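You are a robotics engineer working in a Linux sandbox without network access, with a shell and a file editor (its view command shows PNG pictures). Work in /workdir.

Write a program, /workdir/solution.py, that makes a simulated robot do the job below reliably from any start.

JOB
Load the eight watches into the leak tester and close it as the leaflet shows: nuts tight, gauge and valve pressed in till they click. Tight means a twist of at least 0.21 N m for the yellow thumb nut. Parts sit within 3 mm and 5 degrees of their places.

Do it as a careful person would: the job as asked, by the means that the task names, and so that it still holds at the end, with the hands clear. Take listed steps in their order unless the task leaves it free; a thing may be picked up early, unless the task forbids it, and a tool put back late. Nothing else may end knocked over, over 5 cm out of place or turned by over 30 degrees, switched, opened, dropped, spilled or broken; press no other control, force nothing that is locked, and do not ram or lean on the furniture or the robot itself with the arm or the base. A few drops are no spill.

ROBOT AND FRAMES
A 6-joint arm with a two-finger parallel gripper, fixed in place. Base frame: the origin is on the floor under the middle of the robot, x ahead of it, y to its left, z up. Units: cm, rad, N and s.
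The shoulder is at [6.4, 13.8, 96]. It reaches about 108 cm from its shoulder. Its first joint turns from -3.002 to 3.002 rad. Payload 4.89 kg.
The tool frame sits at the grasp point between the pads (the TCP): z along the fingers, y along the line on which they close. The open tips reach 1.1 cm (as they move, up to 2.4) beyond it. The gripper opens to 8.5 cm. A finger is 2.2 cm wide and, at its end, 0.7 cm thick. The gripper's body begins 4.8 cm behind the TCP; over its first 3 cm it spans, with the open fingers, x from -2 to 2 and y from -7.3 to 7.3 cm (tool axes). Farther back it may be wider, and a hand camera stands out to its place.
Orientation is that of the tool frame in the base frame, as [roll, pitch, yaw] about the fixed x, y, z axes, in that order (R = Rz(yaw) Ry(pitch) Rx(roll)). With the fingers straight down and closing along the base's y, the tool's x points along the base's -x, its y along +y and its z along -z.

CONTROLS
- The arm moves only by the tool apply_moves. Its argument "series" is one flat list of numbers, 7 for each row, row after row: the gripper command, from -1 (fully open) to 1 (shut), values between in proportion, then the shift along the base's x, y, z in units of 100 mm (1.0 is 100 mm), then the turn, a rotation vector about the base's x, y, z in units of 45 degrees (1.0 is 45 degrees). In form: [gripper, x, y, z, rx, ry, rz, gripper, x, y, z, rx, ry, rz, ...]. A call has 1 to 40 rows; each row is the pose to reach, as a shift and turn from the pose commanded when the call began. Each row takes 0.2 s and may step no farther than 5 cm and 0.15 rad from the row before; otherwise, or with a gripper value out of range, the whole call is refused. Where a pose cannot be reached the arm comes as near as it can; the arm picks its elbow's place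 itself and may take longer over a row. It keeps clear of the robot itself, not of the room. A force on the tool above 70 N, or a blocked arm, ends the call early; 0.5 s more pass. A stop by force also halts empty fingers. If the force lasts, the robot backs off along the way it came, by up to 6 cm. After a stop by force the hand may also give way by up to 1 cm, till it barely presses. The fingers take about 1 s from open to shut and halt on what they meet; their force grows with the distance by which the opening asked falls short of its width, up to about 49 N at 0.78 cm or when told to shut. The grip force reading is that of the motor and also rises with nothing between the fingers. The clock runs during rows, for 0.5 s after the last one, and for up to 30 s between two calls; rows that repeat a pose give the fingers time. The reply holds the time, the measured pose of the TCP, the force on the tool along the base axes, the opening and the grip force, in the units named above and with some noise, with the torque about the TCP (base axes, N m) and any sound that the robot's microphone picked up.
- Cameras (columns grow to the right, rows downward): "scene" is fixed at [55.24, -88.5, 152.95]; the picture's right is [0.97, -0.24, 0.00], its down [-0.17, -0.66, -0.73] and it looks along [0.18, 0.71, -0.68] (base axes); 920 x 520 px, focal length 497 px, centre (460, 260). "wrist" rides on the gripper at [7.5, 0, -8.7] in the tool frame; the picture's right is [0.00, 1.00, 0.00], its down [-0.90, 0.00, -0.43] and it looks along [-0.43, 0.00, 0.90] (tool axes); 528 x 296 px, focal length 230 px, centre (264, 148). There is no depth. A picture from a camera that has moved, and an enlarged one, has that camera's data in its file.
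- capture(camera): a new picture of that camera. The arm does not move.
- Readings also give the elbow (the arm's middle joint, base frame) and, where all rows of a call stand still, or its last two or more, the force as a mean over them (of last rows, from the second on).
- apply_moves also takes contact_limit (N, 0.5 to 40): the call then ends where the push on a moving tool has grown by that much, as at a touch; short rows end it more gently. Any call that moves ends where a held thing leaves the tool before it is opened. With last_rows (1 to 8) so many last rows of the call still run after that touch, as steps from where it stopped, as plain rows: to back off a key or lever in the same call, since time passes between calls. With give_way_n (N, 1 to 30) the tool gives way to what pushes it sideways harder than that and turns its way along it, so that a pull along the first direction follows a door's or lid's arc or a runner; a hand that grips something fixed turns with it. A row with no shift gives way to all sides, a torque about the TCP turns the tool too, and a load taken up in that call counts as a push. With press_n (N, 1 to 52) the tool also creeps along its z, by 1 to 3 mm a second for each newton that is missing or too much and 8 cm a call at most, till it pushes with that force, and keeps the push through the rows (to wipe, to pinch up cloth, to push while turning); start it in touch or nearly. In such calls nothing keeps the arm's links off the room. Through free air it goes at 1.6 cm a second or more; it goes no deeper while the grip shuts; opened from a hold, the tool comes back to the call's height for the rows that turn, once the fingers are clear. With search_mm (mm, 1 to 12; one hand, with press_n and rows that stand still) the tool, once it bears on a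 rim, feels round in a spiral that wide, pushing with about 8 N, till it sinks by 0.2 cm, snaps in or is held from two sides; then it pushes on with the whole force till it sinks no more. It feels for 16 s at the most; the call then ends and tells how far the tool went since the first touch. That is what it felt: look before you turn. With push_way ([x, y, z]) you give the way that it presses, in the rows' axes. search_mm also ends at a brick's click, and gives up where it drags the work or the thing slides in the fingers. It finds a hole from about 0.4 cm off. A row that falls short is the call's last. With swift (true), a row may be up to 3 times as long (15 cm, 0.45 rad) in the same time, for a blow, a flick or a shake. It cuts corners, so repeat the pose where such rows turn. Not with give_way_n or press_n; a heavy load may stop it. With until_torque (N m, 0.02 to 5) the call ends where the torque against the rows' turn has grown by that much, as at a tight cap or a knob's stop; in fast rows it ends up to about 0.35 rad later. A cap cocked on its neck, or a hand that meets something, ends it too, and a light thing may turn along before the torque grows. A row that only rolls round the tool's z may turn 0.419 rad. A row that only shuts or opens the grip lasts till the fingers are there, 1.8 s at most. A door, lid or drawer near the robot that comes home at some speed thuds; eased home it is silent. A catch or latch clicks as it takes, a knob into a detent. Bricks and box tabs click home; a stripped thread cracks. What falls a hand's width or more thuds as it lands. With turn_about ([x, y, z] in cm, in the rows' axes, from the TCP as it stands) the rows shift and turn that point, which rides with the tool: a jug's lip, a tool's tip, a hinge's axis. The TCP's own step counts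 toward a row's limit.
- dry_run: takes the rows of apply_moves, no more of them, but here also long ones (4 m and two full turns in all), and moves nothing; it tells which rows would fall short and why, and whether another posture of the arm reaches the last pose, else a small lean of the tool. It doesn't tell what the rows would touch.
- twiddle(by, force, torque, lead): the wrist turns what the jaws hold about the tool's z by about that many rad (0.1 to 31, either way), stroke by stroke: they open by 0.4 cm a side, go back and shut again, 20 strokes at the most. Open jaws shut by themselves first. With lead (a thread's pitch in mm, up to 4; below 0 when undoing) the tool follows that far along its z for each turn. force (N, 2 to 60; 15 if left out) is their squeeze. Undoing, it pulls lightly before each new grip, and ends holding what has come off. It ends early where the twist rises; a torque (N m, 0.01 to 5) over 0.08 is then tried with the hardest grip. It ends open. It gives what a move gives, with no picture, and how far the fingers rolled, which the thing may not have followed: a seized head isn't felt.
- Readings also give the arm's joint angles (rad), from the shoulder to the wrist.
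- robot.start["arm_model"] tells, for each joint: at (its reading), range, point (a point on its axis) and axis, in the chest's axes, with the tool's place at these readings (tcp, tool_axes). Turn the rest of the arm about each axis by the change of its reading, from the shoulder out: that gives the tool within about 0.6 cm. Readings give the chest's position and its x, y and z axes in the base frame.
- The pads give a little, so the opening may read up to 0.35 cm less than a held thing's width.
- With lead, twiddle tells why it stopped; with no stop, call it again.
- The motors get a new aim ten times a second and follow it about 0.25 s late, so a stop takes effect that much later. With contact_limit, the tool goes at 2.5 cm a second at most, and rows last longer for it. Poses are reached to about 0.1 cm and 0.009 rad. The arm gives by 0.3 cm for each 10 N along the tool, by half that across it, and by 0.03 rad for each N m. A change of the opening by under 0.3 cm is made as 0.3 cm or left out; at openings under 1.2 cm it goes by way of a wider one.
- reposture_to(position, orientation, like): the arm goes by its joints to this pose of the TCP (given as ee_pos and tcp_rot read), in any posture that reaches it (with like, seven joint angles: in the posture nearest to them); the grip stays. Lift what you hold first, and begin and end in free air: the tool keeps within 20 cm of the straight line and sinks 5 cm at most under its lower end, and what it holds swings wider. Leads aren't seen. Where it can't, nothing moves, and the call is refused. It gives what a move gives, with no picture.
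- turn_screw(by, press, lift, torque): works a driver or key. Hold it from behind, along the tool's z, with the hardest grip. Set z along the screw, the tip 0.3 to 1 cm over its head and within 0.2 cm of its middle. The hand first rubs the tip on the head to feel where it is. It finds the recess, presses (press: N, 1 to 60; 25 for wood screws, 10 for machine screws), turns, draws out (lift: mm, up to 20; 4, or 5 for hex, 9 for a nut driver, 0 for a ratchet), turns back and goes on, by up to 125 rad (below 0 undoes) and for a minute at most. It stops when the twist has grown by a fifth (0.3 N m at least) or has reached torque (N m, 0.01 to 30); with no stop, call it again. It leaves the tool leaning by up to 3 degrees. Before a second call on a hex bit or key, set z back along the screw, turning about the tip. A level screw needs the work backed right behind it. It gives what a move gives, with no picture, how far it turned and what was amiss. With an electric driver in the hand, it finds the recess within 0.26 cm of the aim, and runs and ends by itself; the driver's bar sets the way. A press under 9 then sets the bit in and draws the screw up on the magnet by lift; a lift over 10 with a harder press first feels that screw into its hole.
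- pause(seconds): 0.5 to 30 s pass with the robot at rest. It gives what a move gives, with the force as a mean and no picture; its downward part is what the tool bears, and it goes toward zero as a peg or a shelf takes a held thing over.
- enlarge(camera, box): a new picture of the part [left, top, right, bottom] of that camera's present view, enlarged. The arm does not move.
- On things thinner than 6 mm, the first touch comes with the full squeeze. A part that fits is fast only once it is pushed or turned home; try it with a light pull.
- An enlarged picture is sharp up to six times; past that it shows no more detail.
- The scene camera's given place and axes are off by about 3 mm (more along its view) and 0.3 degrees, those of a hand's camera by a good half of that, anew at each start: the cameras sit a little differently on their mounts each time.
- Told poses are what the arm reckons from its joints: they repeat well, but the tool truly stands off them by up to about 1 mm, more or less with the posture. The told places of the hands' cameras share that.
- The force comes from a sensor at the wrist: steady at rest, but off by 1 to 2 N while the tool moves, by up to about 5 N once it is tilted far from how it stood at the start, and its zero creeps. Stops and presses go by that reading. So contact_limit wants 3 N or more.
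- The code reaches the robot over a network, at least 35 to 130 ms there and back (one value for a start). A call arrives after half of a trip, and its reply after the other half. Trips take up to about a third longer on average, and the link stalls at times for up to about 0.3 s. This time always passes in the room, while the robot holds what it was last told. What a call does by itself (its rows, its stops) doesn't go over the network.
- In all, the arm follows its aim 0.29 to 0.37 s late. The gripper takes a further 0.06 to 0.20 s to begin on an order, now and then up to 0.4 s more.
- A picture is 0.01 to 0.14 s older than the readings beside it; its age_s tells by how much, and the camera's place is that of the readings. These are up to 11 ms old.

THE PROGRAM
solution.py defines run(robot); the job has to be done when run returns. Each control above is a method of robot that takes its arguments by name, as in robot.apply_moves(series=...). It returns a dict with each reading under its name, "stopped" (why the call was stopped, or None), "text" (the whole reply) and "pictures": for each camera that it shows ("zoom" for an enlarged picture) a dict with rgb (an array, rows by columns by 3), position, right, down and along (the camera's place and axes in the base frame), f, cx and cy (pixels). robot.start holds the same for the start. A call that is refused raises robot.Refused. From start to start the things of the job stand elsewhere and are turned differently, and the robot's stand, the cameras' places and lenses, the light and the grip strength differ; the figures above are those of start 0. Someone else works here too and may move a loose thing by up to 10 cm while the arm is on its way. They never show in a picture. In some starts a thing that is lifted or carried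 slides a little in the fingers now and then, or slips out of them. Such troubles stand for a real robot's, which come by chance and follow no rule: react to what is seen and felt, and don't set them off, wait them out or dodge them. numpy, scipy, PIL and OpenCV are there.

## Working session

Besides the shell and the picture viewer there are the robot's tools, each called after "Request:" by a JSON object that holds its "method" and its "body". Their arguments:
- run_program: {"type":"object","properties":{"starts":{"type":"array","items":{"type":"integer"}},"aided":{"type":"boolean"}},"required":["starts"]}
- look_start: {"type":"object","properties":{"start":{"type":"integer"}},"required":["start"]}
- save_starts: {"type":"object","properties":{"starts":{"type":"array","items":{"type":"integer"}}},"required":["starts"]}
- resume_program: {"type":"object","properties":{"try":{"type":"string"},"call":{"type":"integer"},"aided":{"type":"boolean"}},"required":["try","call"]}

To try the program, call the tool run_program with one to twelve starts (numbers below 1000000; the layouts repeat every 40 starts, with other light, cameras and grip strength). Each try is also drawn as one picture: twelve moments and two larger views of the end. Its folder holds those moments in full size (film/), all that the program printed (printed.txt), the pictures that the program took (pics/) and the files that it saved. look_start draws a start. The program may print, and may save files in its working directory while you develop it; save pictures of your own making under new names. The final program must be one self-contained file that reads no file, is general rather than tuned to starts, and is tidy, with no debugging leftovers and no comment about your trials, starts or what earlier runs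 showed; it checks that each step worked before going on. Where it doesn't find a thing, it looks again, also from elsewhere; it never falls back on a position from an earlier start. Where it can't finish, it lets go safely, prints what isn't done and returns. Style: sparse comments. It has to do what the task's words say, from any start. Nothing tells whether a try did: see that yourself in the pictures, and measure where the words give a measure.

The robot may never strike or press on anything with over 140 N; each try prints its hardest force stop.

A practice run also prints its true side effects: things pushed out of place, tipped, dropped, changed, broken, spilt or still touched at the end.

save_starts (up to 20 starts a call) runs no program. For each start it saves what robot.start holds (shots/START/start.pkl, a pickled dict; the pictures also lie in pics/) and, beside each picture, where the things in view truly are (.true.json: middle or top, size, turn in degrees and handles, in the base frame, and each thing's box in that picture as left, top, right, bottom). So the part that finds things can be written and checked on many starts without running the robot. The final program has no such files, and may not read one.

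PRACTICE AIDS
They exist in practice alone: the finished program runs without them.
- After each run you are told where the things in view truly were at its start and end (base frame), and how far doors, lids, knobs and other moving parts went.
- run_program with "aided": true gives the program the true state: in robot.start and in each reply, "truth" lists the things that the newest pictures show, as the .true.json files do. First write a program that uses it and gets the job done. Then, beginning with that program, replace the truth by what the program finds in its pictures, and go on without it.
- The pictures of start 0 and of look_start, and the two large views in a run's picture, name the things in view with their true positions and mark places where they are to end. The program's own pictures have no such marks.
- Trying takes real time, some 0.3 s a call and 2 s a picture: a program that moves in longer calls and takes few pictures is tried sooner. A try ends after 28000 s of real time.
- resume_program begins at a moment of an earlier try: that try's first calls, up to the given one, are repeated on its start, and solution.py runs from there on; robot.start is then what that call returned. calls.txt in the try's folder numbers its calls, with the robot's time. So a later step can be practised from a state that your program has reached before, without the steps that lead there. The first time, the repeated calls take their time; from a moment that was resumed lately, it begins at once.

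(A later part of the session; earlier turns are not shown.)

```bash
cd /workdir && cat src/0_head.py src/1_shapes.py src/2_vision.py
```

```text
"""Loads eight watches into the leak tester and closes it. Units: cm, rad, N."""
from collections import Counter
from contextlib import suppress
from functools import lru_cache
from itertools import chain, islice, product

import cv2
import numpy as np
from scipy.spatial import cKDTree
from scipy.spatial.transform import Rotation

PI = np.pi
UP = np.array([0.0, 0.0, 1.0])
HALF_TURN = np.diag([-1.0, -1.0, 1.0, 1.0])
BENCH = 74.0


class Trouble(Exception):
    """A step that cannot be finished."""


class Setback(Trouble):
    """A mishap after which a step may be tried again."""


class Slipped(Trouble):
    """The held part has left the fingers."""


def unit(v):
    v = np.asarray(v, float)
    return v / (np.linalg.norm(v, axis=-1, keepdims=True) + 1e-12)


def wrap(angle, period=2 * PI):
    return (angle + period / 2) % period - period / 2


def heading(angle):
    return np.stack([np.cos(angle), np.sin(angle), 0 * angle], -1)


def bearing(v):
    return np.arctan2(v[1], v[0])


def turned(rotvec):
    return Rotation.from_rotvec(rotvec).as_matrix()


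def rotvec(R):
    return Rotation.from_matrix(R).as_rotvec()


def frame(p=(0, 0, 0), R=None, yaw=0.0):
    T = np.eye(4)
    T[:3, :3] = turned(UP * yaw) if R is None else R
    T[:3, 3] = p
    return T


def inverse(T):
    return frame(-T[:3, :3].T @ T[:3, 3], T[:3, :3].T)


def carry(T, points):
    return np.asarray(points, float) @ T[:3, :3].T + T[:3, 3]


def shifted(T, step):
    return frame(T[:3, 3] + step, T[:3, :3])


def about(pivot, turn):
    """The motion that turns things about a point."""
    R = turned(turn)
    return frame(pivot - R @ pivot, R)


def yaw_of(T):
    return bearing(T[:3, 0])


def tilt_of(T):
    return np.arccos(np.clip(T[2, 2], -1, 1))


def apart(A, B):
    return np.linalg.norm(A[:2, 3] - B[:2, 3])


def pointing(yaw, lean=0.0):
    """Fingers down and leaning toward yaw, with the camera behind them."""
    return turned(UP * yaw) @ turned([0, -lean, 0]) @ np.diag([-1.0, 1.0, -1.0])
QUADRANTS = ((1, 1), (-1, 1), (-1, -1), (1, -1))


class Shape:
    """A part's edges, round sides, solid cores and colours, with z up from its foot."""

    def __init__(self, radius, height, period=None):
        self.radius, self.height, self.period = radius, height, period
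        self.edges = np.zeros((0, 4, 3))
        self.rods, self.cores, self.paint, self.pieces = [], [], [], []
        self.cloud, self.hull, self.skin = np.zeros((0, 3)), np.zeros((0, 3)), None

    def add(self, P, T, face, other):
        rows = np.stack(np.broadcast_arrays(P, unit(T), unit(face), unit(other)), 1)
        self.edges = np.concatenate([self.edges, rows])

    def outline(self, P, T, kind):
        """Adds a counter-clockwise, level curve; kind tells which faces meet in it."""
        out = np.cross(T, UP)
        faces = {"top": (UP, out), "hole": (UP, -out), "mark": (UP, UP), "bottom": (-UP, out),
                 "foot": (out, out), "inner": (-out, -out), "under": (-UP, -out), "clear": (UP, -UP)}[kind]
        self.add(P, T, *faces)

    def circle(self, r, z, kind, at=(0, 0), n=32):
        a = (np.arange(n) + 0.5) * 2 * PI / n
        self.outline(heading(a) * r + [at[0], at[1], z], heading(a + PI / 2), kind)

    def line(self, a, b, kind, n, yaw=0.0):
        a, b = carry(frame(yaw=yaw), [a, b])
        self.outline(a + np.outer((np.arange(n) + 0.5) / n, b - a), np.tile(b - a, (n, 1)), kind)

    def box(self, hx, hy, z, kind, n, x=0.0, corner=0.0, rounded=False, yaw=0.0):
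        for k, (sx, sy) in enumerate(QUADRANTS):
            mid = np.array([x + sx * (hx - corner), sy * (hy - corner), z])
            out = heading(k * PI / 2)
            span = 2 * ((hy, hx)[k % 2] - corner) * heading((k + 1) * PI / 2)
            self.line(mid + corner * out - span, mid + corner * out, kind, n, yaw)
            if rounded:
                a = (k + np.array([0.2, 0.5, 0.8])) * PI / 2
                self.outline(mid + corner * heading(a), heading(a + PI / 2), kind)

    def rod(self, r, z0, z1, at=(0, 0), n=6, solid=True):
        self.cores.append((at[0], at[1], r, z0, z1))
        if solid:
            self.solid(heading(np.linspace(0, 2 * PI, int(11 * r) + 5))[:, :2] * r + at[:2], z0, z1)
        if n:
            self.rods.append((np.array([at[0], at[1], 0.0]), r, z0 + (z1 - z0) * np.linspace(0.1, 0.9, n)))

    def solid(self, rim, z0, z1, hollow=False):
        """A convex prism for the hand to keep clear of."""
        layers = [np.column_stack([rim, np.full(len(rim), z)]) for z in np.linspace(z0, z1, int((z1 - z0) / 0.7) + 2)]
        middle = layers[-1].mean(0)
        self.pieces.append(np.vstack([layers[0], layers[-1]]))
        self.hull = np.vstack([self.hull, self.pieces[-1][::3]])
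        if not hollow:
            shares = np.arange(0.0, 1.0, 0.8 / np.linalg.norm(layers[-1] - middle, axis=1).max())
            layers += [middle + k * (layers[-1] - middle)[::max(1, int(0.9 / (k + 0.05)))] for k in shares]
        self.cloud = np.vstack([self.cloud] + layers)

    def slab(self, hx, hy, z0, z1, at=(0, 0)):
        corners = np.array([(hx, hy), (-hx, hy), (-hx, -hy), (hx, -hy), (hx, hy)]) + at
        sides = [np.linspace(a, b, int(np.linalg.norm(b - a) / 0.6) + 2)[1:] for a, b in zip(corners, corners[1:])]
        self.solid(np.vstack(sides), z0, z1)

    def colour(self, name, r, z, n=12, start=0.0, face=1):
        """Coloured spots on a face that looks up (1), outward (0) or down (-1)."""
        out = heading(start + np.arange(n) * 2 * PI / n)
        self.paint.append((name, out * r + UP * z, out * (face == 0) + UP * face))

    def middle(self, T):
        return carry(T, UP * self.height / 2)

    def facing(self, eye):
        """Points and tangents of the edges that face an eye in the part's frame."""
        P, T, face, other = self.edges.transpose(1, 0, 2)
        sight = unit(eye - P)
        seen = np.maximum((sight * face).sum(1), (sight * other).sum(1)) > 0.12
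        points, tangents = [P[seen]], [T[seen]]
        for centre, r, heights in self.rods:
            away = np.linalg.norm((eye - centre)[:2])
            if away > max(1.5 * r, 0.2 * abs(eye[2] - heights[0])):
                for side in (1, -1):
                    rim = centre + r * heading(bearing(eye - centre) + side * np.arccos(r / away))
                    points.append(rim + np.outer(heights, UP))
                    tangents.append(np.tile(UP, (len(heights), 1)))
        return np.concatenate(points), np.concatenate(tangents)

    def silhouette(self, eye, n=48):
        """Points and tangents around a rounded, convex body."""
        sight = unit(eye - UP * self.height / 2)
        across = unit(np.cross(sight, [0.61, 0.78, 0.1]))
        rays = self.skin - eye
        flat = rays @ np.column_stack([across, np.cross(sight, across)]) / (rays @ sight)[:, None] * 1e3
        order = cv2.convexHull(flat.astype(np.float32), returnPoints=False)[:, 0]
        order = np.append(order, order[0])
        length = np.append(0, np.cumsum(np.linalg.norm(np.diff(flat[order], axis=0), axis=1)))
        P = np.column_stack([np.interp(np.arange(3 * n) * length[-1] / (3 * n), length, c) for c in self.skin[order].T])
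        return P[1::3], unit(P[2::3] - P[::3])

    def hides(self, points, eye, grow):
        """Which points (in the part's frame) lie behind its cores."""
        if not self.cores:
            return np.zeros(len(points), bool)
        x, y, r, z0, z1 = np.array(self.cores).T
        d = eye - points
        ox, oy, oz = points[:, :1] - x, points[:, 1:2] - y, points[:, 2:]
        a = d[:, :1] ** 2 + d[:, 1:2] ** 2 + 1e-9
        b = ox * d[:, :1] + oy * d[:, 1:2]
        root = np.sqrt(np.maximum(b * b - a * (ox * ox + oy * oy - (r + grow) ** 2), 0))
        ta, tb = (z0 - grow - oz) / (d[:, 2:] + 1e-9), (z1 + grow - oz) / (d[:, 2:] + 1e-9)
        enter = np.maximum(np.maximum((-b - root) / a, np.minimum(ta, tb)), 0)
        leave = np.minimum(np.minimum((root - b) / a, np.maximum(ta, tb)), 1)
        return (leave > enter + 1e-6).any(1)


STUDS = heading(np.arange(3) * 2 * PI / 3) * 9.2
PORT = np.array([-9.8, -8.5, 3.0])
PLATE_TOP, BOSS_TOP, POST_TOP, STUD_TOP = 1.6, 2.8, 8.3, 11.3
POCKET, DISC_PLATE = 3.9, 0.4


def base_shape():
    s = Shape(16.0, STUD_TOP, 2 * PI)
    s.box(11.66, 10.9, 1.56, "top", 20, corner=0.5)
    s.slab(11.7, 11.0, 0, PLATE_TOP)
    for y in (-12.0, 12.0):
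        s.slab(1.2, 1.1, 0, 0.6, (0, y))
    s.circle(6.51, BOSS_TOP, "top", n=64)
    s.circle(6.69, PLATE_TOP, "foot", n=64)
    s.rod(6.5, PLATE_TOP, BOSS_TOP, n=0)
    for stud in STUDS:
        s.rod(0.395, PLATE_TOP, 10.0, stud, n=10)
        s.rod(0.38, 10.0, STUD_TOP - 0.1, stud, n=0)
        s.circle(0.31, STUD_TOP, "mark", stud, n=8)
    s.circle(1.1, PORT[2], "top", PORT, n=20)
    s.circle(0.49, PORT[2], "hole", PORT, n=12)
    s.circle(1.1, PLATE_TOP, "foot", PORT, n=20)
    s.rod(1.1, PLATE_TOP, PORT[2], PORT, n=2)
    s.box(0.3, 0.3, POST_TOP, "mark", 2)
    s.box(0.49, 0.49, BOSS_TOP, "foot", 2)
    s.rod(0.49, BOSS_TOP, 8.0, n=0)
    return s


def tube_shape(outer, inner, height, colour, n):
    s = Shape(outer, height)
    s.circle(outer, height, "top", n=n)
    s.circle(inner, height, "hole", n=n)
    if colour:
        s.circle(outer, 0, "bottom", n=n)
        s.colour(colour, (outer + inner) / 2, height, n=n // 2)
    return s


def ring_shape():
    s = tube_shape(7.75, 6.81, 0.5, "red", 72)
    s.circle(6.81, 0, "inner", n=72)
    for a in np.arange(48) * PI / 24:
        s.rod(0.45, 0, 0.5, heading(a) * 7.28, n=0)
    return s


def barrel_shape():
    s = tube_shape(7.45, 6.84, 7.0, None, 90)
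    s.circle(7.45, 0, "clear", n=40)
    s.circle(6.84, 0, "clear", n=40)
    s.rod(7.45, 0, 7.0, n=8, solid=False)
    s.solid(heading(np.arange(80) * PI / 40)[:, :2] * 7.3, 0, 7.0, hollow=True)
    s.cores, s.pieces = [], []
    return s


def spacer_shape():
    s = tube_shape(1.2, 0.77, 1.2, "orange", 32)
    s.circle(0.77, 0, "under")
    s.rod(1.2, 0, 1.2, n=6)
    s.colour("orange", 1.2, 0.6, face=0)
    return s


def disc_shape():
    s = Shape(6.4, 1.6, PI / 2)
    s.circle(6.4, 0.38, "top", n=64)
    s.circle(1.2, 1.58, "top", n=20)
    s.box(0.55, 0.55, 1.58, "hole", 4)
    s.rod(6.4, 0, 0.38, n=0)
    s.rod(1.2, 0.38, 1.58, n=2)
    for k in range(4):
        s.box(1.45, 1.75, 0.38, "mark", 6, x=POCKET, corner=0.5, yaw=k * PI / 2)
        brackets = [(POCKET + sx * x, sy * y, 0.8) for sx, sy in QUADRANTS for x, y in ((1.8, 1.5), (1.8, 2.1), (1.2, 2.1))]
        s.cloud = np.vstack([s.cloud, carry(frame(yaw=k * PI / 2), brackets)])
    s.colour("white", 5.0, 0.38, n=4, start=PI / 4)
    return s


def watch_shape():
    s = Shape(2.3, 1.1, PI)
    s.box(1.39, 1.69, 1.06, "mark", 10, corner=0.53, rounded=True)
    arc = np.linspace(0, PI / 2, 6)
    s.skin = np.vstack([heading(arc + k * PI / 2) * (0.39 + 0.31 * np.sin(a)) + [0.94 * sx, 1.24 * sy, z]
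                        for a in arc for z in (0.31 - 0.31 * np.cos(a), 0.81 + 0.31 * np.cos(a))
                        for k, (sx, sy) in enumerate(QUADRANTS)])
    for at in ((0.8, 1.1), (-0.8, 1.1), (0.8, -1.1), (-0.8, -1.1), (0.8, 0), (-0.8, 0), (0, 1.1), (0, -1.1)):
        s.rod(0.78, 0, 1.0, at, n=0, solid=False)
    s.slab(1.6, 1.9, 0, 1.1)
    s.colour("grey", 0.9, 1.06, n=6)
    s.colour("dark", 0.9, 1.06)
    s.colour("pale", 0.9, 0.0, face=-1)
    return s


def lid_shape():
    s = Shape(10.7, 3.5, 2 * PI / 3)
    a = (np.arange(72) + 0.5) * PI / 36
    a = a[abs(wrap(a, 2 * PI / 3)) > 0.2]
    s.outline(heading(a) * 7.45 + UP * 1.27, heading(a + PI / 2), "top")
    s.circle(1.5, 3.48, "top", n=24)
    s.circle(0.49, 3.48, "hole", n=12)
    s.rod(7.45, 0.5, 1.27, n=0)
    s.rod(6.7, 0, 0.5, n=0)
    s.rod(1.5, 1.27, 3.48, n=4)
    for stud in STUDS:
        corners = [(7.6, -1.29, 1.26), (10.59, -1.29, 1.26), (10.59, 1.29, 1.26), (7.6, 1.29, 1.26)]
        for k in range(3):
            s.line(corners[k], corners[k + 1], "top", 7, yaw=bearing(stud))
        s.circle(0.49, 1.26, "hole", stud, n=14)
        s.rod(1.29, 0.5, 1.26, stud, n=0)
    s.colour("blue", 5.0, 1.27)
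    s.colour("blue", 8.1, 1.27, n=3)
    return s


def nut_shape():
    s = Shape(1.52, 1.88, 2 * PI / 7)
    a = np.arange(70) * 2 * PI / 70
    P = heading(a) * (1.356 + 0.16 * np.cos(7 * a))[:, None]
    T = np.roll(P, -1, 0) - np.roll(P, 1, 0)
    s.outline(P + UP * 1.87, T, "top")
    s.outline(P[::2] + UP * 0.55, T[::2], "bottom")
    s.circle(0.43, 1.87, "hole", n=20)
    s.circle(0.43, 0, "under", n=14)
    s.circle(0.7, 0, "bottom", n=20)
    s.rod(0.7, 0, 0.55, n=3, solid=False)
    s.rod(1.25, 0.55, 1.87, n=0, solid=False)
    s.solid(heading(np.arange(20) * PI / 10)[:, :2] * 1.5, 0, 1.88)
    s.colour("gold", 0.85, 1.87)
    s.colour("gold", 1.0, 0.55, face=-1)
    s.colour("gold", 1.25, 1.2, face=0)
    return s


def valve_shape():
    s = Shape(1.0, 3.8)
    s.rod(0.45, 0.1, 1.0, n=6)
    s.rod(0.8, 1.0, 2.6, n=10)
    s.rod(1.0, 2.6, 3.6, n=8)
    s.circle(0.42, 0.05, "bottom", n=14)
    s.circle(0.8, 1.0, "bottom", n=24)
    s.circle(1.0, 2.6, "bottom", n=28)
    s.circle(1.0, 3.6, "top", n=28)
    s.circle(0.8, 3.8, "mark", n=20)
    s.colour("red", 1.02, 3.1, face=0)
    s.colour("red", 0.4, 3.82, n=4)
    return s


def gauge_shape():
    s = Shape(2.2, 3.65)
    s.rod(0.45, 0.1, 1.0, n=6)
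    s.rod(0.8, 1.0, 2.0, n=0)
    s.rod(2.19, 2.0, 3.55, n=6)
    s.circle(0.42, 0.05, "bottom", n=12)
    s.circle(2.19, 2.02, "bottom", n=40)
    s.circle(2.19, 3.55, "top", n=40)
    s.circle(1.95, 3.63, "mark", n=48)
    s.circle(0.19, 3.64, "mark", n=8)
    s.colour("grey", 1.1, 3.63)
    s.colour("brass", 0.47, 0.55, n=8, face=0)
    s.colour("brass", 0.62, 1.0, n=6, face=-1)
    return s


def block_shape():
    s = Shape(5.4, 1.8, 2 * PI)
    s.box(1.97, 4.97, 1.78, "top", 14)
    for y in (-3.2, 2.7):
        s.circle(0.54, 1.78, "hole", (0, y), n=14)
    for y in (-3.0, -1.0, 1.0, 3.0):
        s.rod(1.95, 0, 1.78, (0, y), n=0, solid=False)
    s.slab(2.0, 5.0, 0, 1.8)
    return s


def stand_shape():
    s = Shape(7.7, 1.3)
    s.rod(7.7, 0, 1.25, n=0)
    return s


SHAPES = {"base": base_shape(), "ring": ring_shape(), "disc": disc_shape(), "watch": watch_shape(),
          "spacer": spacer_shape(), "barrel": barrel_shape(), "lid": lid_shape(), "nut": nut_shape(),
          "valve": valve_shape(), "gauge": gauge_shape(), "block": block_shape(), "stand": stand_shape()}
LARGE, SMALL = ("ring", "disc", "lid", "block", "barrel"), ("nut", "spacer", "valve", "gauge", "watch")


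def overturned(kind, T):
    return T @ about(UP * SHAPES[kind].height / 2, [0, PI, 0])


def displacement(kind, A, B):
    """The farthest that a point of a part moves between two poses; a round part may spin freely."""
    shape = SHAPES[kind]
    if shape.period is None:
        ends = [np.zeros(3), UP * shape.height]
        return max(np.linalg.norm(carry(A, ends) - carry(B, ends), axis=1).max(), shape.radius * np.linalg.norm((A - B)[:3, 2]))
< truncated lines 410-558 >
...s(box)) for box in self.hand[[0, 1, 2, 4, 5, 6]]]
        for piece in pieces:
            uv = self.project(piece)
            if abs(uv).max() < 2e4:
                cv2.fillConvexPoly(free, cv2.convexHull(uv.astype(np.int32)), 0)
        return cv2.erode(free, np.ones((5, 5), np.uint8))

    def plan(self, image, z, step):
        """An image redrawn as seen from above at height z, with the place of each cell."""
        corners = np.array([[0, 0], [1, 0], [0, 1], [1, 1]]) * self.size
        rays = np.column_stack([(corners - self.centre) / self.f, np.ones(4)]) @ self.pose[:3, :3].T
        ground = self.eye[:2] + rays[:, :2] / np.maximum(-rays[:, 2:], 0.15) * (self.eye[2] - z)
        low, high = np.clip(ground.min(0), -30, 125), np.clip(ground.max(0), -30, 125)
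        low[1], high[1] = np.clip([ground[:, 1].min(), ground[:, 1].max()], -120, 120)
        x, y = np.meshgrid(*(np.arange(a - step, b + step, step) for a, b in zip(low, high)), indexing="ij")
        places = np.dstack([x, y, np.full_like(x, z)])
        return self.sample(image, self.project(places)), places


class Fit:
    """A part's pose with the share of its edges (support) and colours that agree."""

    def __init__(self, kind, pose, support=0.0, colour=0.0, seen=0, rank=0.0):
        self.kind, self.pose, self.support, self.colour, self.seen = kind, pose, support, colour, seen
        self.rank, self.scale, self.inspected, self.barred = rank, 0.0, False, []

    @property
    def middle(self):
        return SHAPES[self.kind].middle(self.pose)

    @property
    def merit(self):
        return self.support * min(1.0, self.colour / 0.8) * min(1.0, self.seen / 30)

    @property
    def evidence(self):
        return (self.merit - 0.4) * self.seen ** 0.3

    def __repr__(self):  #DBG
        return "%s%s s%.2f c%.2f n%d" % (self.kind, show(self.pose), self.support, self.colour, self.seen)  #DBG


FLAT = (1.0, 1.0, 0.02, 0.003, 0.003, 0.3)
LEVEL = (1.0, 1.0, 0.5, 0.003, 0.003, 0.3)
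LOOSE = (1.0, 1.0, 0.3, 0.1, 0.1, 0.3)
FREE = (1.0, 1.0, 1.0, 0.3, 0.3, 0.3)


def grid(reach, count, first=(1, 0, 0), second=(0, 1, 0)):
    a, b = np.meshgrid(*[np.linspace(-reach, reach, count)] * 2)
    return np.outer(a, first) + np.outer(b, second)


def scan(views, kind, poses, shifts, step, others=(), keep=1):
    """The best of the poses, each tried at every shift."""
    results = []
    for T in poses:
        scores = []
        for view in views:
            P, _, normal = view.edges(kind, T, others)
            if len(P) >= 10:
                thin = slice(None, None, len(P) * len(views) // 150 + 1)
                blur = 0.55 * step * view.scale(T[:3, 3])
                scores.append(view.strength(view.project(P[thin] + shifts[:, None]), normal[thin], blur).mean(1))
        if scores:
            score = np.sum(scores, 0)
            results.append((score.max(), shifted(T, shifts[score.argmax()])))
    return [T for _, T in sorted(results, key=lambda r: -r[0])[:keep]]


def refine(views, kind, T, spread=FLAT, others=(), reach=0.25):
    """Pulls a pose onto the edges; spread is how far it may shift and turn along each axis."""
    pivot = SHAPES[kind].middle(T)
    start, x, prior = T, np.zeros(6), np.diag(np.array(spread, float) ** -2)
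    for share in (1.0, 0.6, 0.3, 0.15, 0.1):
        rows, gaps, widths = [], [], []
        for view in views:
            P, uv, normal = view.edges(kind, T, others)
            if len(P):
                width = np.clip(share * reach * view.scale(pivot), 1.5, 25)
                gap, found = view.offsets(uv, normal, width)
                slope = view.slopes(P, normal)[found]
                rows.append(np.hstack([slope, np.cross(P[found] - pivot - x[:3], slope)]))
                gaps.append(gap[found])
                widths.append(np.full(found.sum(), max(0.5, width / 4)))
        if sum(map(len, gaps)) < 8:
            return Fit(kind, T)
        x = x + robust_step(np.vstack(rows), np.concatenate(gaps), np.concatenate(widths), prior, x)
        T = shifted(about(pivot, x[3:]) @ start, x[:3])
    return judge(views, kind, T, others)


def robust_step(rows, gaps, widths, prior, x):
    step = np.zeros(len(x))
    for _ in range(6):
        weight = min(1.0, 60 / len(gaps)) / (widths ** 2 + (gaps - rows @ step) ** 2)
        step = np.linalg.solve(rows.T * weight @ rows + prior, rows.T * weight @ gaps - prior @ x)
    return step


def judge(views, kind, T, others=()):
    hits, colours, shape = [], [], SHAPES[kind]
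    for view in views:
        _, uv, normal = view.edges(kind, T, others)
        if len(uv):
            slack = max(0.8, 0.035 * view.scale(T[:3, 3]))
            gap, found = view.offsets(uv, normal, 2 * slack)
            hits += list(found & (abs(gap) < slack))
        eye = carry(inverse(T), view.eye)
        for name, P, face in shape.paint:
            P = carry(T, P[((unit(eye - P) * face).sum(1) > 0.3) & ~shape.hides(P, eye, -0.04)])
            P = P[view.sees(P, others)]
            if len(P):
                colours += list(view.sample(view.mask(name), view.project(P)))
    return Fit(kind, T, np.mean(hits) if hits else 0.0, np.mean(colours) if colours else 1.0, len(hits))


# Tilt, height of the stem's tip, and the distance from there to the bulk, of parts on their side.
LYING = {"valve": [(1.446, 0.66, 3.1)], "gauge": [(0.835, 0.24, 2.6), (1.59, 2.25, 2.8)]}


def lying(spot, yaw, tilt, height, middle):
    R = turned(UP * yaw) @ turned([0, tilt, 0])
    return frame(spot + UP * height - R[:, 2] * [middle, middle, 0], R)


def resting(kind, place, bench):
    """The ways in which a part may lie with its middle over a place."""
    shape, spot = SHAPES[kind], np.array([place[0], place[1], bench])
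    count = 1 if shape.period is None else int(np.ceil(shape.period * max(shape.radius, 3) / 0.7))
    poses = [frame(spot, yaw=k * (shape.period or 0) / count) for k in range(count)]
    if kind == "ring":
        poses.append(frame(spot + UP * 1.3))
    if kind in LYING:
        poses += [lying(spot, a, *way) for a in np.arange(24) * PI / 12 for way in LYING[kind]]
        poses.append(overturned(kind, poses[0]))
    return poses


def match(view, kind, place, bench, reach=0.9, others=()):
    """Fits a part that lies about at a place."""
    fits = []
    for T in scan([view], kind, resting(kind, place, bench), grid(reach, 11), reach / 5, others, keep=4 if kind in LYING else 2):
        fits.append(settle([view], kind, T, others))
    return max(fits, key=lambda fit: fit.merit, default=Fit(kind, np.eye(4)))


def settle(views, kind, T, others=(), reach=0.3):
    """Refines the pose of a part at rest."""
    free = kind == "ring" or tilt_of(T) > 0.1
    return refine(views, kind, T, (1.0, 1.0, 0.1, 0.03, 0.03, 0.3) if free else FLAT, others=others, reach=reach)


def refit(views, kind, T, others=(), measured=False):
    """The best fit near a pose at rest; one that was measured from several sides is changed only for a much better one."""
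    fits = [settle(views, kind, T, others, reach) for reach in (0.1, 0.3)]
    if measured and fits[0].support > 0.6:
        return fits[0]
    if max(fit.merit for fit in fits) < 0.88:
        spins = [about(fits[0].middle, UP * k * 0.25 / SHAPES[kind].radius) @ T for k in range(-6, 7)]
        fits += [settle(views, kind, S, others, 0.15) for S in scan(views[:1], kind, spins, grid(0.75, 11), 0.15, others, keep=2)]
    return max(fits, key=lambda fit: fit.support if measured else fit.merit)


def orientations(kind):
    """Evenly spread ways in which a part may have come to lie."""
    step = PI / 20 if kind in LARGE else PI / 10
    steepest = PI / 2 if kind in ("spacer", "barrel") else 0.75 if kind in LARGE else PI
    for tilt in np.arange(0.0, steepest + 0.01, step):
        count = max(1, round(2 * PI * np.sin(tilt) / step))
        for towards, spin in product(np.arange(count) * 2 * PI / count, np.arange(0.0, SHAPES[kind].period or step, step)):
            yield turned(heading(towards) * tilt) @ turned(UP * spin)


def polish(views, kind, T, others, reach):
    T = refine(views, kind, T, FREE, others, reach).pose
    return refine(views, kind, T, FREE, others, 0.2)


def locate(views, kind, middle, others):
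    """Fits of a part that lies in any way about a point, apart from the known ones."""
    step, count = (1.1, 9) if kind in LARGE else (0.45, 7)
    shifts = np.vstack([grid(step * (count - 1) / 2, count) + UP * step * k for k in range(-2, 3)])
    for T in (T for other, T in others if other == kind):
        shifts = shifts[np.linalg.norm(middle + shifts - SHAPES[kind].middle(T), axis=1) > 0.9]
    poses = (frame(middle - R[:, 2] * SHAPES[kind].height / 2, R) for R in orientations(kind))
    fits = [polish(views, kind, T, others, step) for T in scan(views, kind, poses, shifts, step, keep=14)]
    for fit in sorted(fits, key=lambda fit: -fit.support)[:3] if kind in SMALL else []:
        fits.append(polish(views, kind, overturned(kind, fit.pose), others, 0.6))
        level = about(fit.middle, np.cross(fit.pose[:3, 2], UP) * np.sign(fit.pose[2, 2])) @ fit.pose
        for T, reach in product((level, shifted(level, -UP * 0.3)), (0.2, 0.4)):
            fits.append(polish(views, kind, refine(views, kind, T, LEVEL, others, reach).pose, others, 0.15))
    return fits


def blobs(mask, places, least, most):
    """The middles of the patches of a plan whose radii lie within bounds, largest first."""
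    step = places[1, 0, 0] - places[0, 0, 0]
    mask = cv2.morphologyEx(mask.astype(np.uint8), cv2.MORPH_OPEN, np.ones((3, 3)))
    mask = cv2.morphologyEx(mask, cv2.MORPH_CLOSE, np.ones((5, 5)))
    circles = map(cv2.minEnclosingCircle, cv2.findContours(mask, cv2.RETR_EXTERNAL, cv2.CHAIN_APPROX_SIMPLE)[0])
    return [places[0, 0] + [row * step, column * step, 0] for (column, row), radius in sorted(circles, key=lambda c: -c[1])
            if least < radius * step < most]


def changed(view, before, places):
    """Where two pictures from the same standpoint differ, on a plan, whatever their exposure."""
    now, then = (cv2.GaussianBlur(v.sample(v.rgb, v.project(places)), (0, 0), 1.0) for v in (view, before))
    for k in range(3):
        levels = [np.percentile(image[..., k], np.arange(10, 81, 5)) for image in (then, now)]
        then[..., k] = np.polyval(np.polyfit(*levels, 1), then[..., k])
    ceiling = np.minimum(then.max((0, 1)), now.max((0, 1)))
    now, then = np.minimum(now, ceiling), np.minimum(then, ceiling)
    low, high = cv2.erode(then, np.ones((3, 3))), cv2.dilate(then, np.ones((3, 3)))
    return (np.maximum(now - high, low - now) > 6 + 0.05 * then).any(2)


def placed(views, kind, goal, others):
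    """The pose of a part that should be at its goal."""
    turns = np.arange(8) * PI / 28 if kind == "nut" else [0.0]
    starts = scan(views[:1], kind, [goal @ frame(yaw=a) for a in turns], grid(0.8, 9, UP, 0 * UP), 0.15, others, keep=2)
    fits = [refine(views, kind, T, LOOSE, others=others, reach=reach) for T in [goal] + starts for reach in (0.1, 0.35)]
    return max(fits, key=lambda fit: fit.support)


def crown_side(view, T):
    """1 if a watch has its crown on its +x side, else -1; the camera faces one of its long sides."""
    side = np.sign(carry(inverse(T), view.eye)[0])
    y, z = np.meshgrid(np.linspace(0.25, 1.15, 21), np.linspace(0.45, 0.75, 7))
    patch = view.sample(view.rgb, view.project(carry(T, np.dstack([side * (1.65 + 0 * y), side * y, z]))))
    flanks = np.stack([patch[:, :4].mean(1), patch[:, -4:].mean(1)])
    contrast = np.linalg.norm(patch[:, 8:13].mean(1) - flanks, axis=2).min(0).mean()
    log("crown %.1f side %d" % (contrast, side))  #DBG
    return side if contrast > 13 else -side


# Colour, height, and the radii between which the colour is present and absent.
CUES = {"base": ("bare", 1.6, (0, 10.5), (16, 18)), "ring": ("red", 1.6, (6.8, 7.8), (0, 5.5)),
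        "lid": ("blue", 1.3, (0, 7.2), (7.8, 9.5)), "disc": ("bare", 0.4, (0, 6.2), (6.8, 7.8)),
        "block": ("bare", 1.8, (0, 2.4), (5.6, 6.4)), "nut": ("gold", 1.5, (0.5, 1.3), (2.2, 2.8)),
        "spacer": ("orange", 0.9, (0.6, 1.2), (1.9, 2.4)), "valve": ("red", 1.2, (0, 0.8), (1.7, 2.6)),
        "watch": ("grey", 0.8, (0, 1.6), (2.7, 3.3)), "gauge": ("bare", 2.4, (0, 1.8), (3.4, 4.0)),
        "barrel": (None, 7.0, (6.9, 7.4), (7.7, 8.2))}


def seeds(view, kind, bench, unknown):
    """Likely places of a kind of part among the unknown pixels, with their scores."""
    colour, height, present, absent = CUES[kind]
    step = 0.5 if kind in ("base", "lid") else 0.25
    image = view.mask(colour) if colour else np.log(view.rgb[..., 0] + 15)
    layers, places = view.plan(np.dstack([image * unknown, unknown]), bench + height, step)
    n = int(max(present[1], absent[1]) / step) + 1
    r = np.hypot(*np.mgrid[-n:n + 1, -n:n + 1]) * step

    def mean(low, high):
        kernel = ((r >= low) & (r <= high)).astype(np.float32)
        total, share = cv2.split(cv2.filter2D(layers, -1, kernel / kernel.sum(), borderType=cv2.BORDER_CONSTANT))
        return total / np.maximum(share, 0.05), share

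    score, share = mean(*present)
    if colour:
        score = (score - mean(*absent)[0]) * (share > 0.7)
    else:
        score = 8 * (score - np.maximum(mean(*absent)[0], mean(6.1, 6.6)[0])) * (share > 0.6)
    found = []
    while len(found) < (10 if kind == "watch" else 5) and score.max() > 0.4:
        place = places[np.unravel_index(score.argmax(), score.shape)]
        found.append((place, min(score.max(), 1.0)))
        score[np.linalg.norm(places - place, axis=2) < max(present[1], 2.5)] = 0
    return found


def calibrate(views, base):
    """The hand camera's mount and the base's pose that fit all views of the base together."""
    mount, x = np.eye(4), np.zeros(10)
    prior = np.diag(np.array([0.3, 0.3, 0.3, 0.005, 0.005, 0.005, 1.0, 1.0, 0.1, 0.05]) ** -2)
    start = base
    for reach in (0.6, 0.45, 0.3, 0.2, 0.1, 0.07, 0.07):
        rows, gaps, widths = [], [], []
        for view in views:
            view.remount(mount)
            P, uv, normal = view.edges("base", base)
            width = max(1.5, reach * view.scale(base[:3, 3]))
            gap, found = view.offsets(uv, normal, width)
            P, slope, axes = P[found], view.slopes(P, normal)[found], view.pose[:3, :3]
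            rows.append(np.hstack([-slope @ axes, -np.cross(P - view.eye, slope) @ axes,
                                   slope, np.cross(P - base[:3, 3], slope)[:, 2:]]))
            gaps.append(gap[found])
            widths.append(np.full(found.sum(), max(0.4, width / 4)))
        x = x + robust_step(np.vstack(rows), np.concatenate(gaps), np.concatenate(widths), prior / 8, x)
        mount = frame(x[:3], turned(x[3:6]))
        base = frame(start[:3, 3] + x[6:9], yaw=yaw_of(start) + x[9])
    for view in views:
        view.remount(mount)
    log("calibration", np.round(x, 4), [judge([v], "base", base) for v in views])  #DBG
    return mount, base
```

```bash
cd /workdir && sed -n 312,340p src/1_shapes.py; sed -n 1,130p src/2_vision.py
```

```text
    shape = SHAPES[kind]
    if shape.period is None:
        ends = [np.zeros(3), UP * shape.height]
        return max(np.linalg.norm(carry(A, ends) - carry(B, ends), axis=1).max(), shape.radius * np.linalg.norm((A - B)[:3, 2]))
    return np.linalg.norm(carry(A, shape.hull) - carry(B, shape.hull), axis=1).max()


def tip_reach(width):
    """How far the fingertips stand beyond the TCP."""
    return np.sqrt(32.5 - (width / 2 - 0.6) ** 2) - 3.27


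@lru_cache(maxsize=None)
def hand_boxes(width):
    """The hand as boxes (low corner, high corner) in the tool frame."""
    w, tip = width / 2, tip_reach(width)
    wide = 6.3 + 0.12 * width
    finger = [((-1.1, w, tip - 3.8), (1.1, w + 0.72, tip)),
              ((-0.8, w + 0.7, tip - 3.8), (0.8, w + 1.4, tip - 0.55)),
              ((-1.45, max(w - 0.5, 0), tip - 6.3), (1.45, w + 3.0, tip - 3.8)),
              ((-1.9, 0.5, -9.8), (1.9, wide, tip - 6.3))]
    other = [((lo[0], -hi[1], lo[2]), (hi[0], -lo[1], hi[2])) for lo, hi in finger]
    body = [((-2.0, -2.0, -9.8), (2.0, 2.0, -4.8)), ((-3.8, -3.8, -20.0), (3.8, 3.8, -9.8)),
            ((5.7, -1.4, -12.0), (9.4, 1.4, -8.2)), ((-5.8, -5.8, -30.0), (5.8, 5.8, -19.0))]
    return np.array(finger + other + body)


def box_corners(box):
    return np.array([(x, y, z) for x in box[:, 0] for y in box[:, 1] for z in box[:, 2]])
class View:
    """A picture with its camera; mount is the hand camera's offset from its given place."""

    def __init__(self, picture, mount=None, gain=1.0, tool=None, width=8.5, level=70.0):
        self.rgb, self.level = (picture["rgb"] * gain).astype(np.float32), level
        self.size = np.array(self.rgb.shape[1::-1])
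        self.f, self.centre = picture["f"], np.array([picture["cx"], picture["cy"]])
        axes = np.column_stack([picture[k] for k in ("right", "down", "along")])
        self.given = frame(picture["position"], Rotation.from_matrix(axes).as_matrix())
        self.tool, self.hand = tool, hand_boxes(width)
        self.cache = {}
        self.remount(np.eye(4) if mount is None else mount)

    def remount(self, mount):
        self.pose = self.given @ mount
        self.eye = self.pose[:3, 3]

    def project(self, points):
        q = (points - self.eye) @ self.pose[:3, :3]
        return q[..., :2] / np.maximum(q[..., 2:], 0.5) * self.f + self.centre

    def scale(self, point):
        return self.f / max((point - self.eye) @ self.pose[:3, 2], 1.0)

    def inside(self, uv, border=3):
        return ((uv > border) & (uv < self.size - border)).all(-1)

    def sample(self, image, uv):
        at = (uv.reshape(-1, uv.shape[-2], 2) - 0.5).astype(np.float32)
        return cv2.remap(image, at, None, cv2.INTER_LINEAR).reshape(uv.shape[:-1] + image.shape[2:])

    def behind_hand(self, points):
        if self.tool is None:
            return np.zeros(len(points), bool)
        local = carry(inverse(self.tool), points)[:, None]
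        d = carry(inverse(self.tool), self.eye) - local + 1e-9
        boxes = self.hand[:-2]
        ta, tb = (boxes[:, 0] - 0.05 - local) / d, (boxes[:, 1] + 0.05 - local) / d
        enter, leave = np.minimum(ta, tb).max(2), np.maximum(ta, tb).min(2)
        return (np.minimum(leave, 1) > np.maximum(enter, 0)).any(1)

    def sees(self, points, others=()):
        seen = self.inside(self.project(points)) & ~self.behind_hand(points)
        for kind, T in others:
            back = inverse(T)
            seen &= ~SHAPES[kind].hides(carry(back, points), carry(back, self.eye), 0.06)
        return seen

    def edges(self, kind, T, others=()):
        """The visible edge points of a part, their pixels and their normals in the picture."""
        shape, eye = SHAPES[kind], carry(inverse(T), self.eye)
        P, tangent = shape.facing(eye)
        free = ~shape.hides(P, eye, -0.04)
        P, tangent = P[free], tangent[free]
        if shape.skin is not None:
            P, tangent = (np.vstack(pair) for pair in zip((P, tangent), shape.silhouette(eye)))
        P, tangent = carry(T, P), tangent @ T[:3, :3].T
        seen = self.sees(P, others)
        P, tangent = P[seen], tangent[seen]
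        uv = self.project(P)
        along = unit(self.project(P + 0.01 * tangent) - uv)
        return P, uv, np.stack([-along[:, 1], along[:, 0]], 1)

    def grain(self, blur):
        """Edge direction (as a doubled angle) times a saturating edge strength."""
        blur = 2 ** (round(2 * np.log2(max(blur, 1.0))) / 2)
        if blur not in self.cache:
            smooth = cv2.GaussianBlur(self.rgb, (0, 0), blur)
            gx, gy = (cv2.Sobel(smooth, -1, *d) * blur / 8 for d in ((1, 0), (0, 1)))
            xx, xy, yy = (gx * gx).sum(2), (gx * gy).sum(2), (gy * gy).sum(2)
            floor = 2 * np.sqrt(np.median(xx + yy)) + 3
            self.cache[blur] = np.dstack([xx - yy, 2 * xy]) / (xx + yy + floor ** 2)[..., None]
        return self.cache[blur]

    def strength(self, uv, normal, blur):
        doubled = np.stack([normal[:, 0] ** 2 - normal[:, 1] ** 2, 2 * normal.prod(1)], 1)
        return (self.sample(self.grain(blur), uv) * doubled).sum(-1)

    def offsets(self, uv, normal, reach):
        """How far along each normal the nearest clear edge lies, and whether there is one."""
        if "smooth" not in self.cache:
            self.cache["smooth"] = cv2.GaussianBlur(self.rgb, (0, 0), 0.7)
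        s = np.arange(-reach - 1.5, reach + 1.6, 0.5)
        line = uv[:, None] + s[:, None] * normal[:, None]
        side = normal[:, None, ::-1] * [1, -1]
        profile = sum(self.sample(self.cache["smooth"], line + k * side) for k in (-1, 0, 1)) / 3
        g, s = np.linalg.norm(profile[:, 2:] - profile[:, :-2], axis=2), s[1:-1]
        before, mid, after = g[:, :-2], g[:, 1:-1], g[:, 2:]
        peaks = mid * ((mid >= before) & (mid > after))
        at = np.arange(len(g)), (peaks / (peaks + 12) * np.exp(-(s[1:-1] / reach) ** 2 / 2)).argmax(1)
        shift = (before[at] - after[at]) / np.minimum(before[at] - 2 * mid[at] + after[at], -1e-6) / 4
        found = s[1:-1][at[1]] + shift
        clear = self.strength(uv + found[:, None] * normal, normal, 1.0) > 0.12
        return found, clear & (peaks[at] > 2)

    def slopes(self, P, normal):
        """How far each edge moves along its normal for a shift of its point."""
        q = (P - self.eye) @ self.pose[:3, :3]
        local = np.column_stack([normal, -(normal * q[:, :2]).sum(1) / q[:, 2]]) * self.f / q[:, 2:]
        return local @ self.pose[:3, :3].T

    def mask(self, name):
        if name not in self.cache:
            hue, sat, value = cv2.split(cv2.cvtColor(cv2.GaussianBlur(self.rgb, (0, 0), 0.8), cv2.COLOR_RGB2HSV))
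            mat = (hue > 125) & (hue < 192) & (sat > 0.2)
            level = self.level = np.median(value[mat]) if mat.mean() > 0.25 else self.level
            masks = {"mat": mat, "bare": ~mat,
                     "red": ((hue > 340) | (hue < 15)) & (sat > 0.42) & (value > 25),
                     "orange": (hue > 15) & (hue < 39) & (sat > 0.5) & (value > 40),
                     "gold": (hue > 36) & (hue < 72) & (sat > 0.3) & (value > 35),
                     "brass": (hue > 22) & (hue < 110) & (sat > 0.25),
                     "blue": (hue > 198) & (hue < 245) & (sat > 0.45) & (value > 30),
                     "white": (sat < 0.25) & (value > min(1.15 * level, 150)),
                     "pale": (sat < 0.33) & (value > 0.9 * level), "dark": value < 1.1 * level,
                     "grey": (sat < 0.33) | (value < 0.45 * level)}
            self.cache.update({k: m.astype(np.float32) for k, m in masks.items()})
        return self.cache[name]

    def uncovered(self, things):
        """The pixels that show neither the hand nor one of the things."""
        free = np.ones(self.rgb.shape[:2], np.float32)
        pieces = [carry(T, piece) for kind, T in things for piece in SHAPES[kind].pieces]
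        if self.tool is not None:
            pieces += [carry(self.tool, box_corners(box)) for box in self.hand[[0, 1, 2, 4, 5, 6]]]
        for piece in pieces:
            uv = self.project(piece)
            if abs(uv).max() < 2e4:
                cv2.fillConvexPoly(free, cv2.convexHull(uv.astype(np.int32)), 0)
        return cv2.erode(free, np.ones((5, 5), np.uint8))
```

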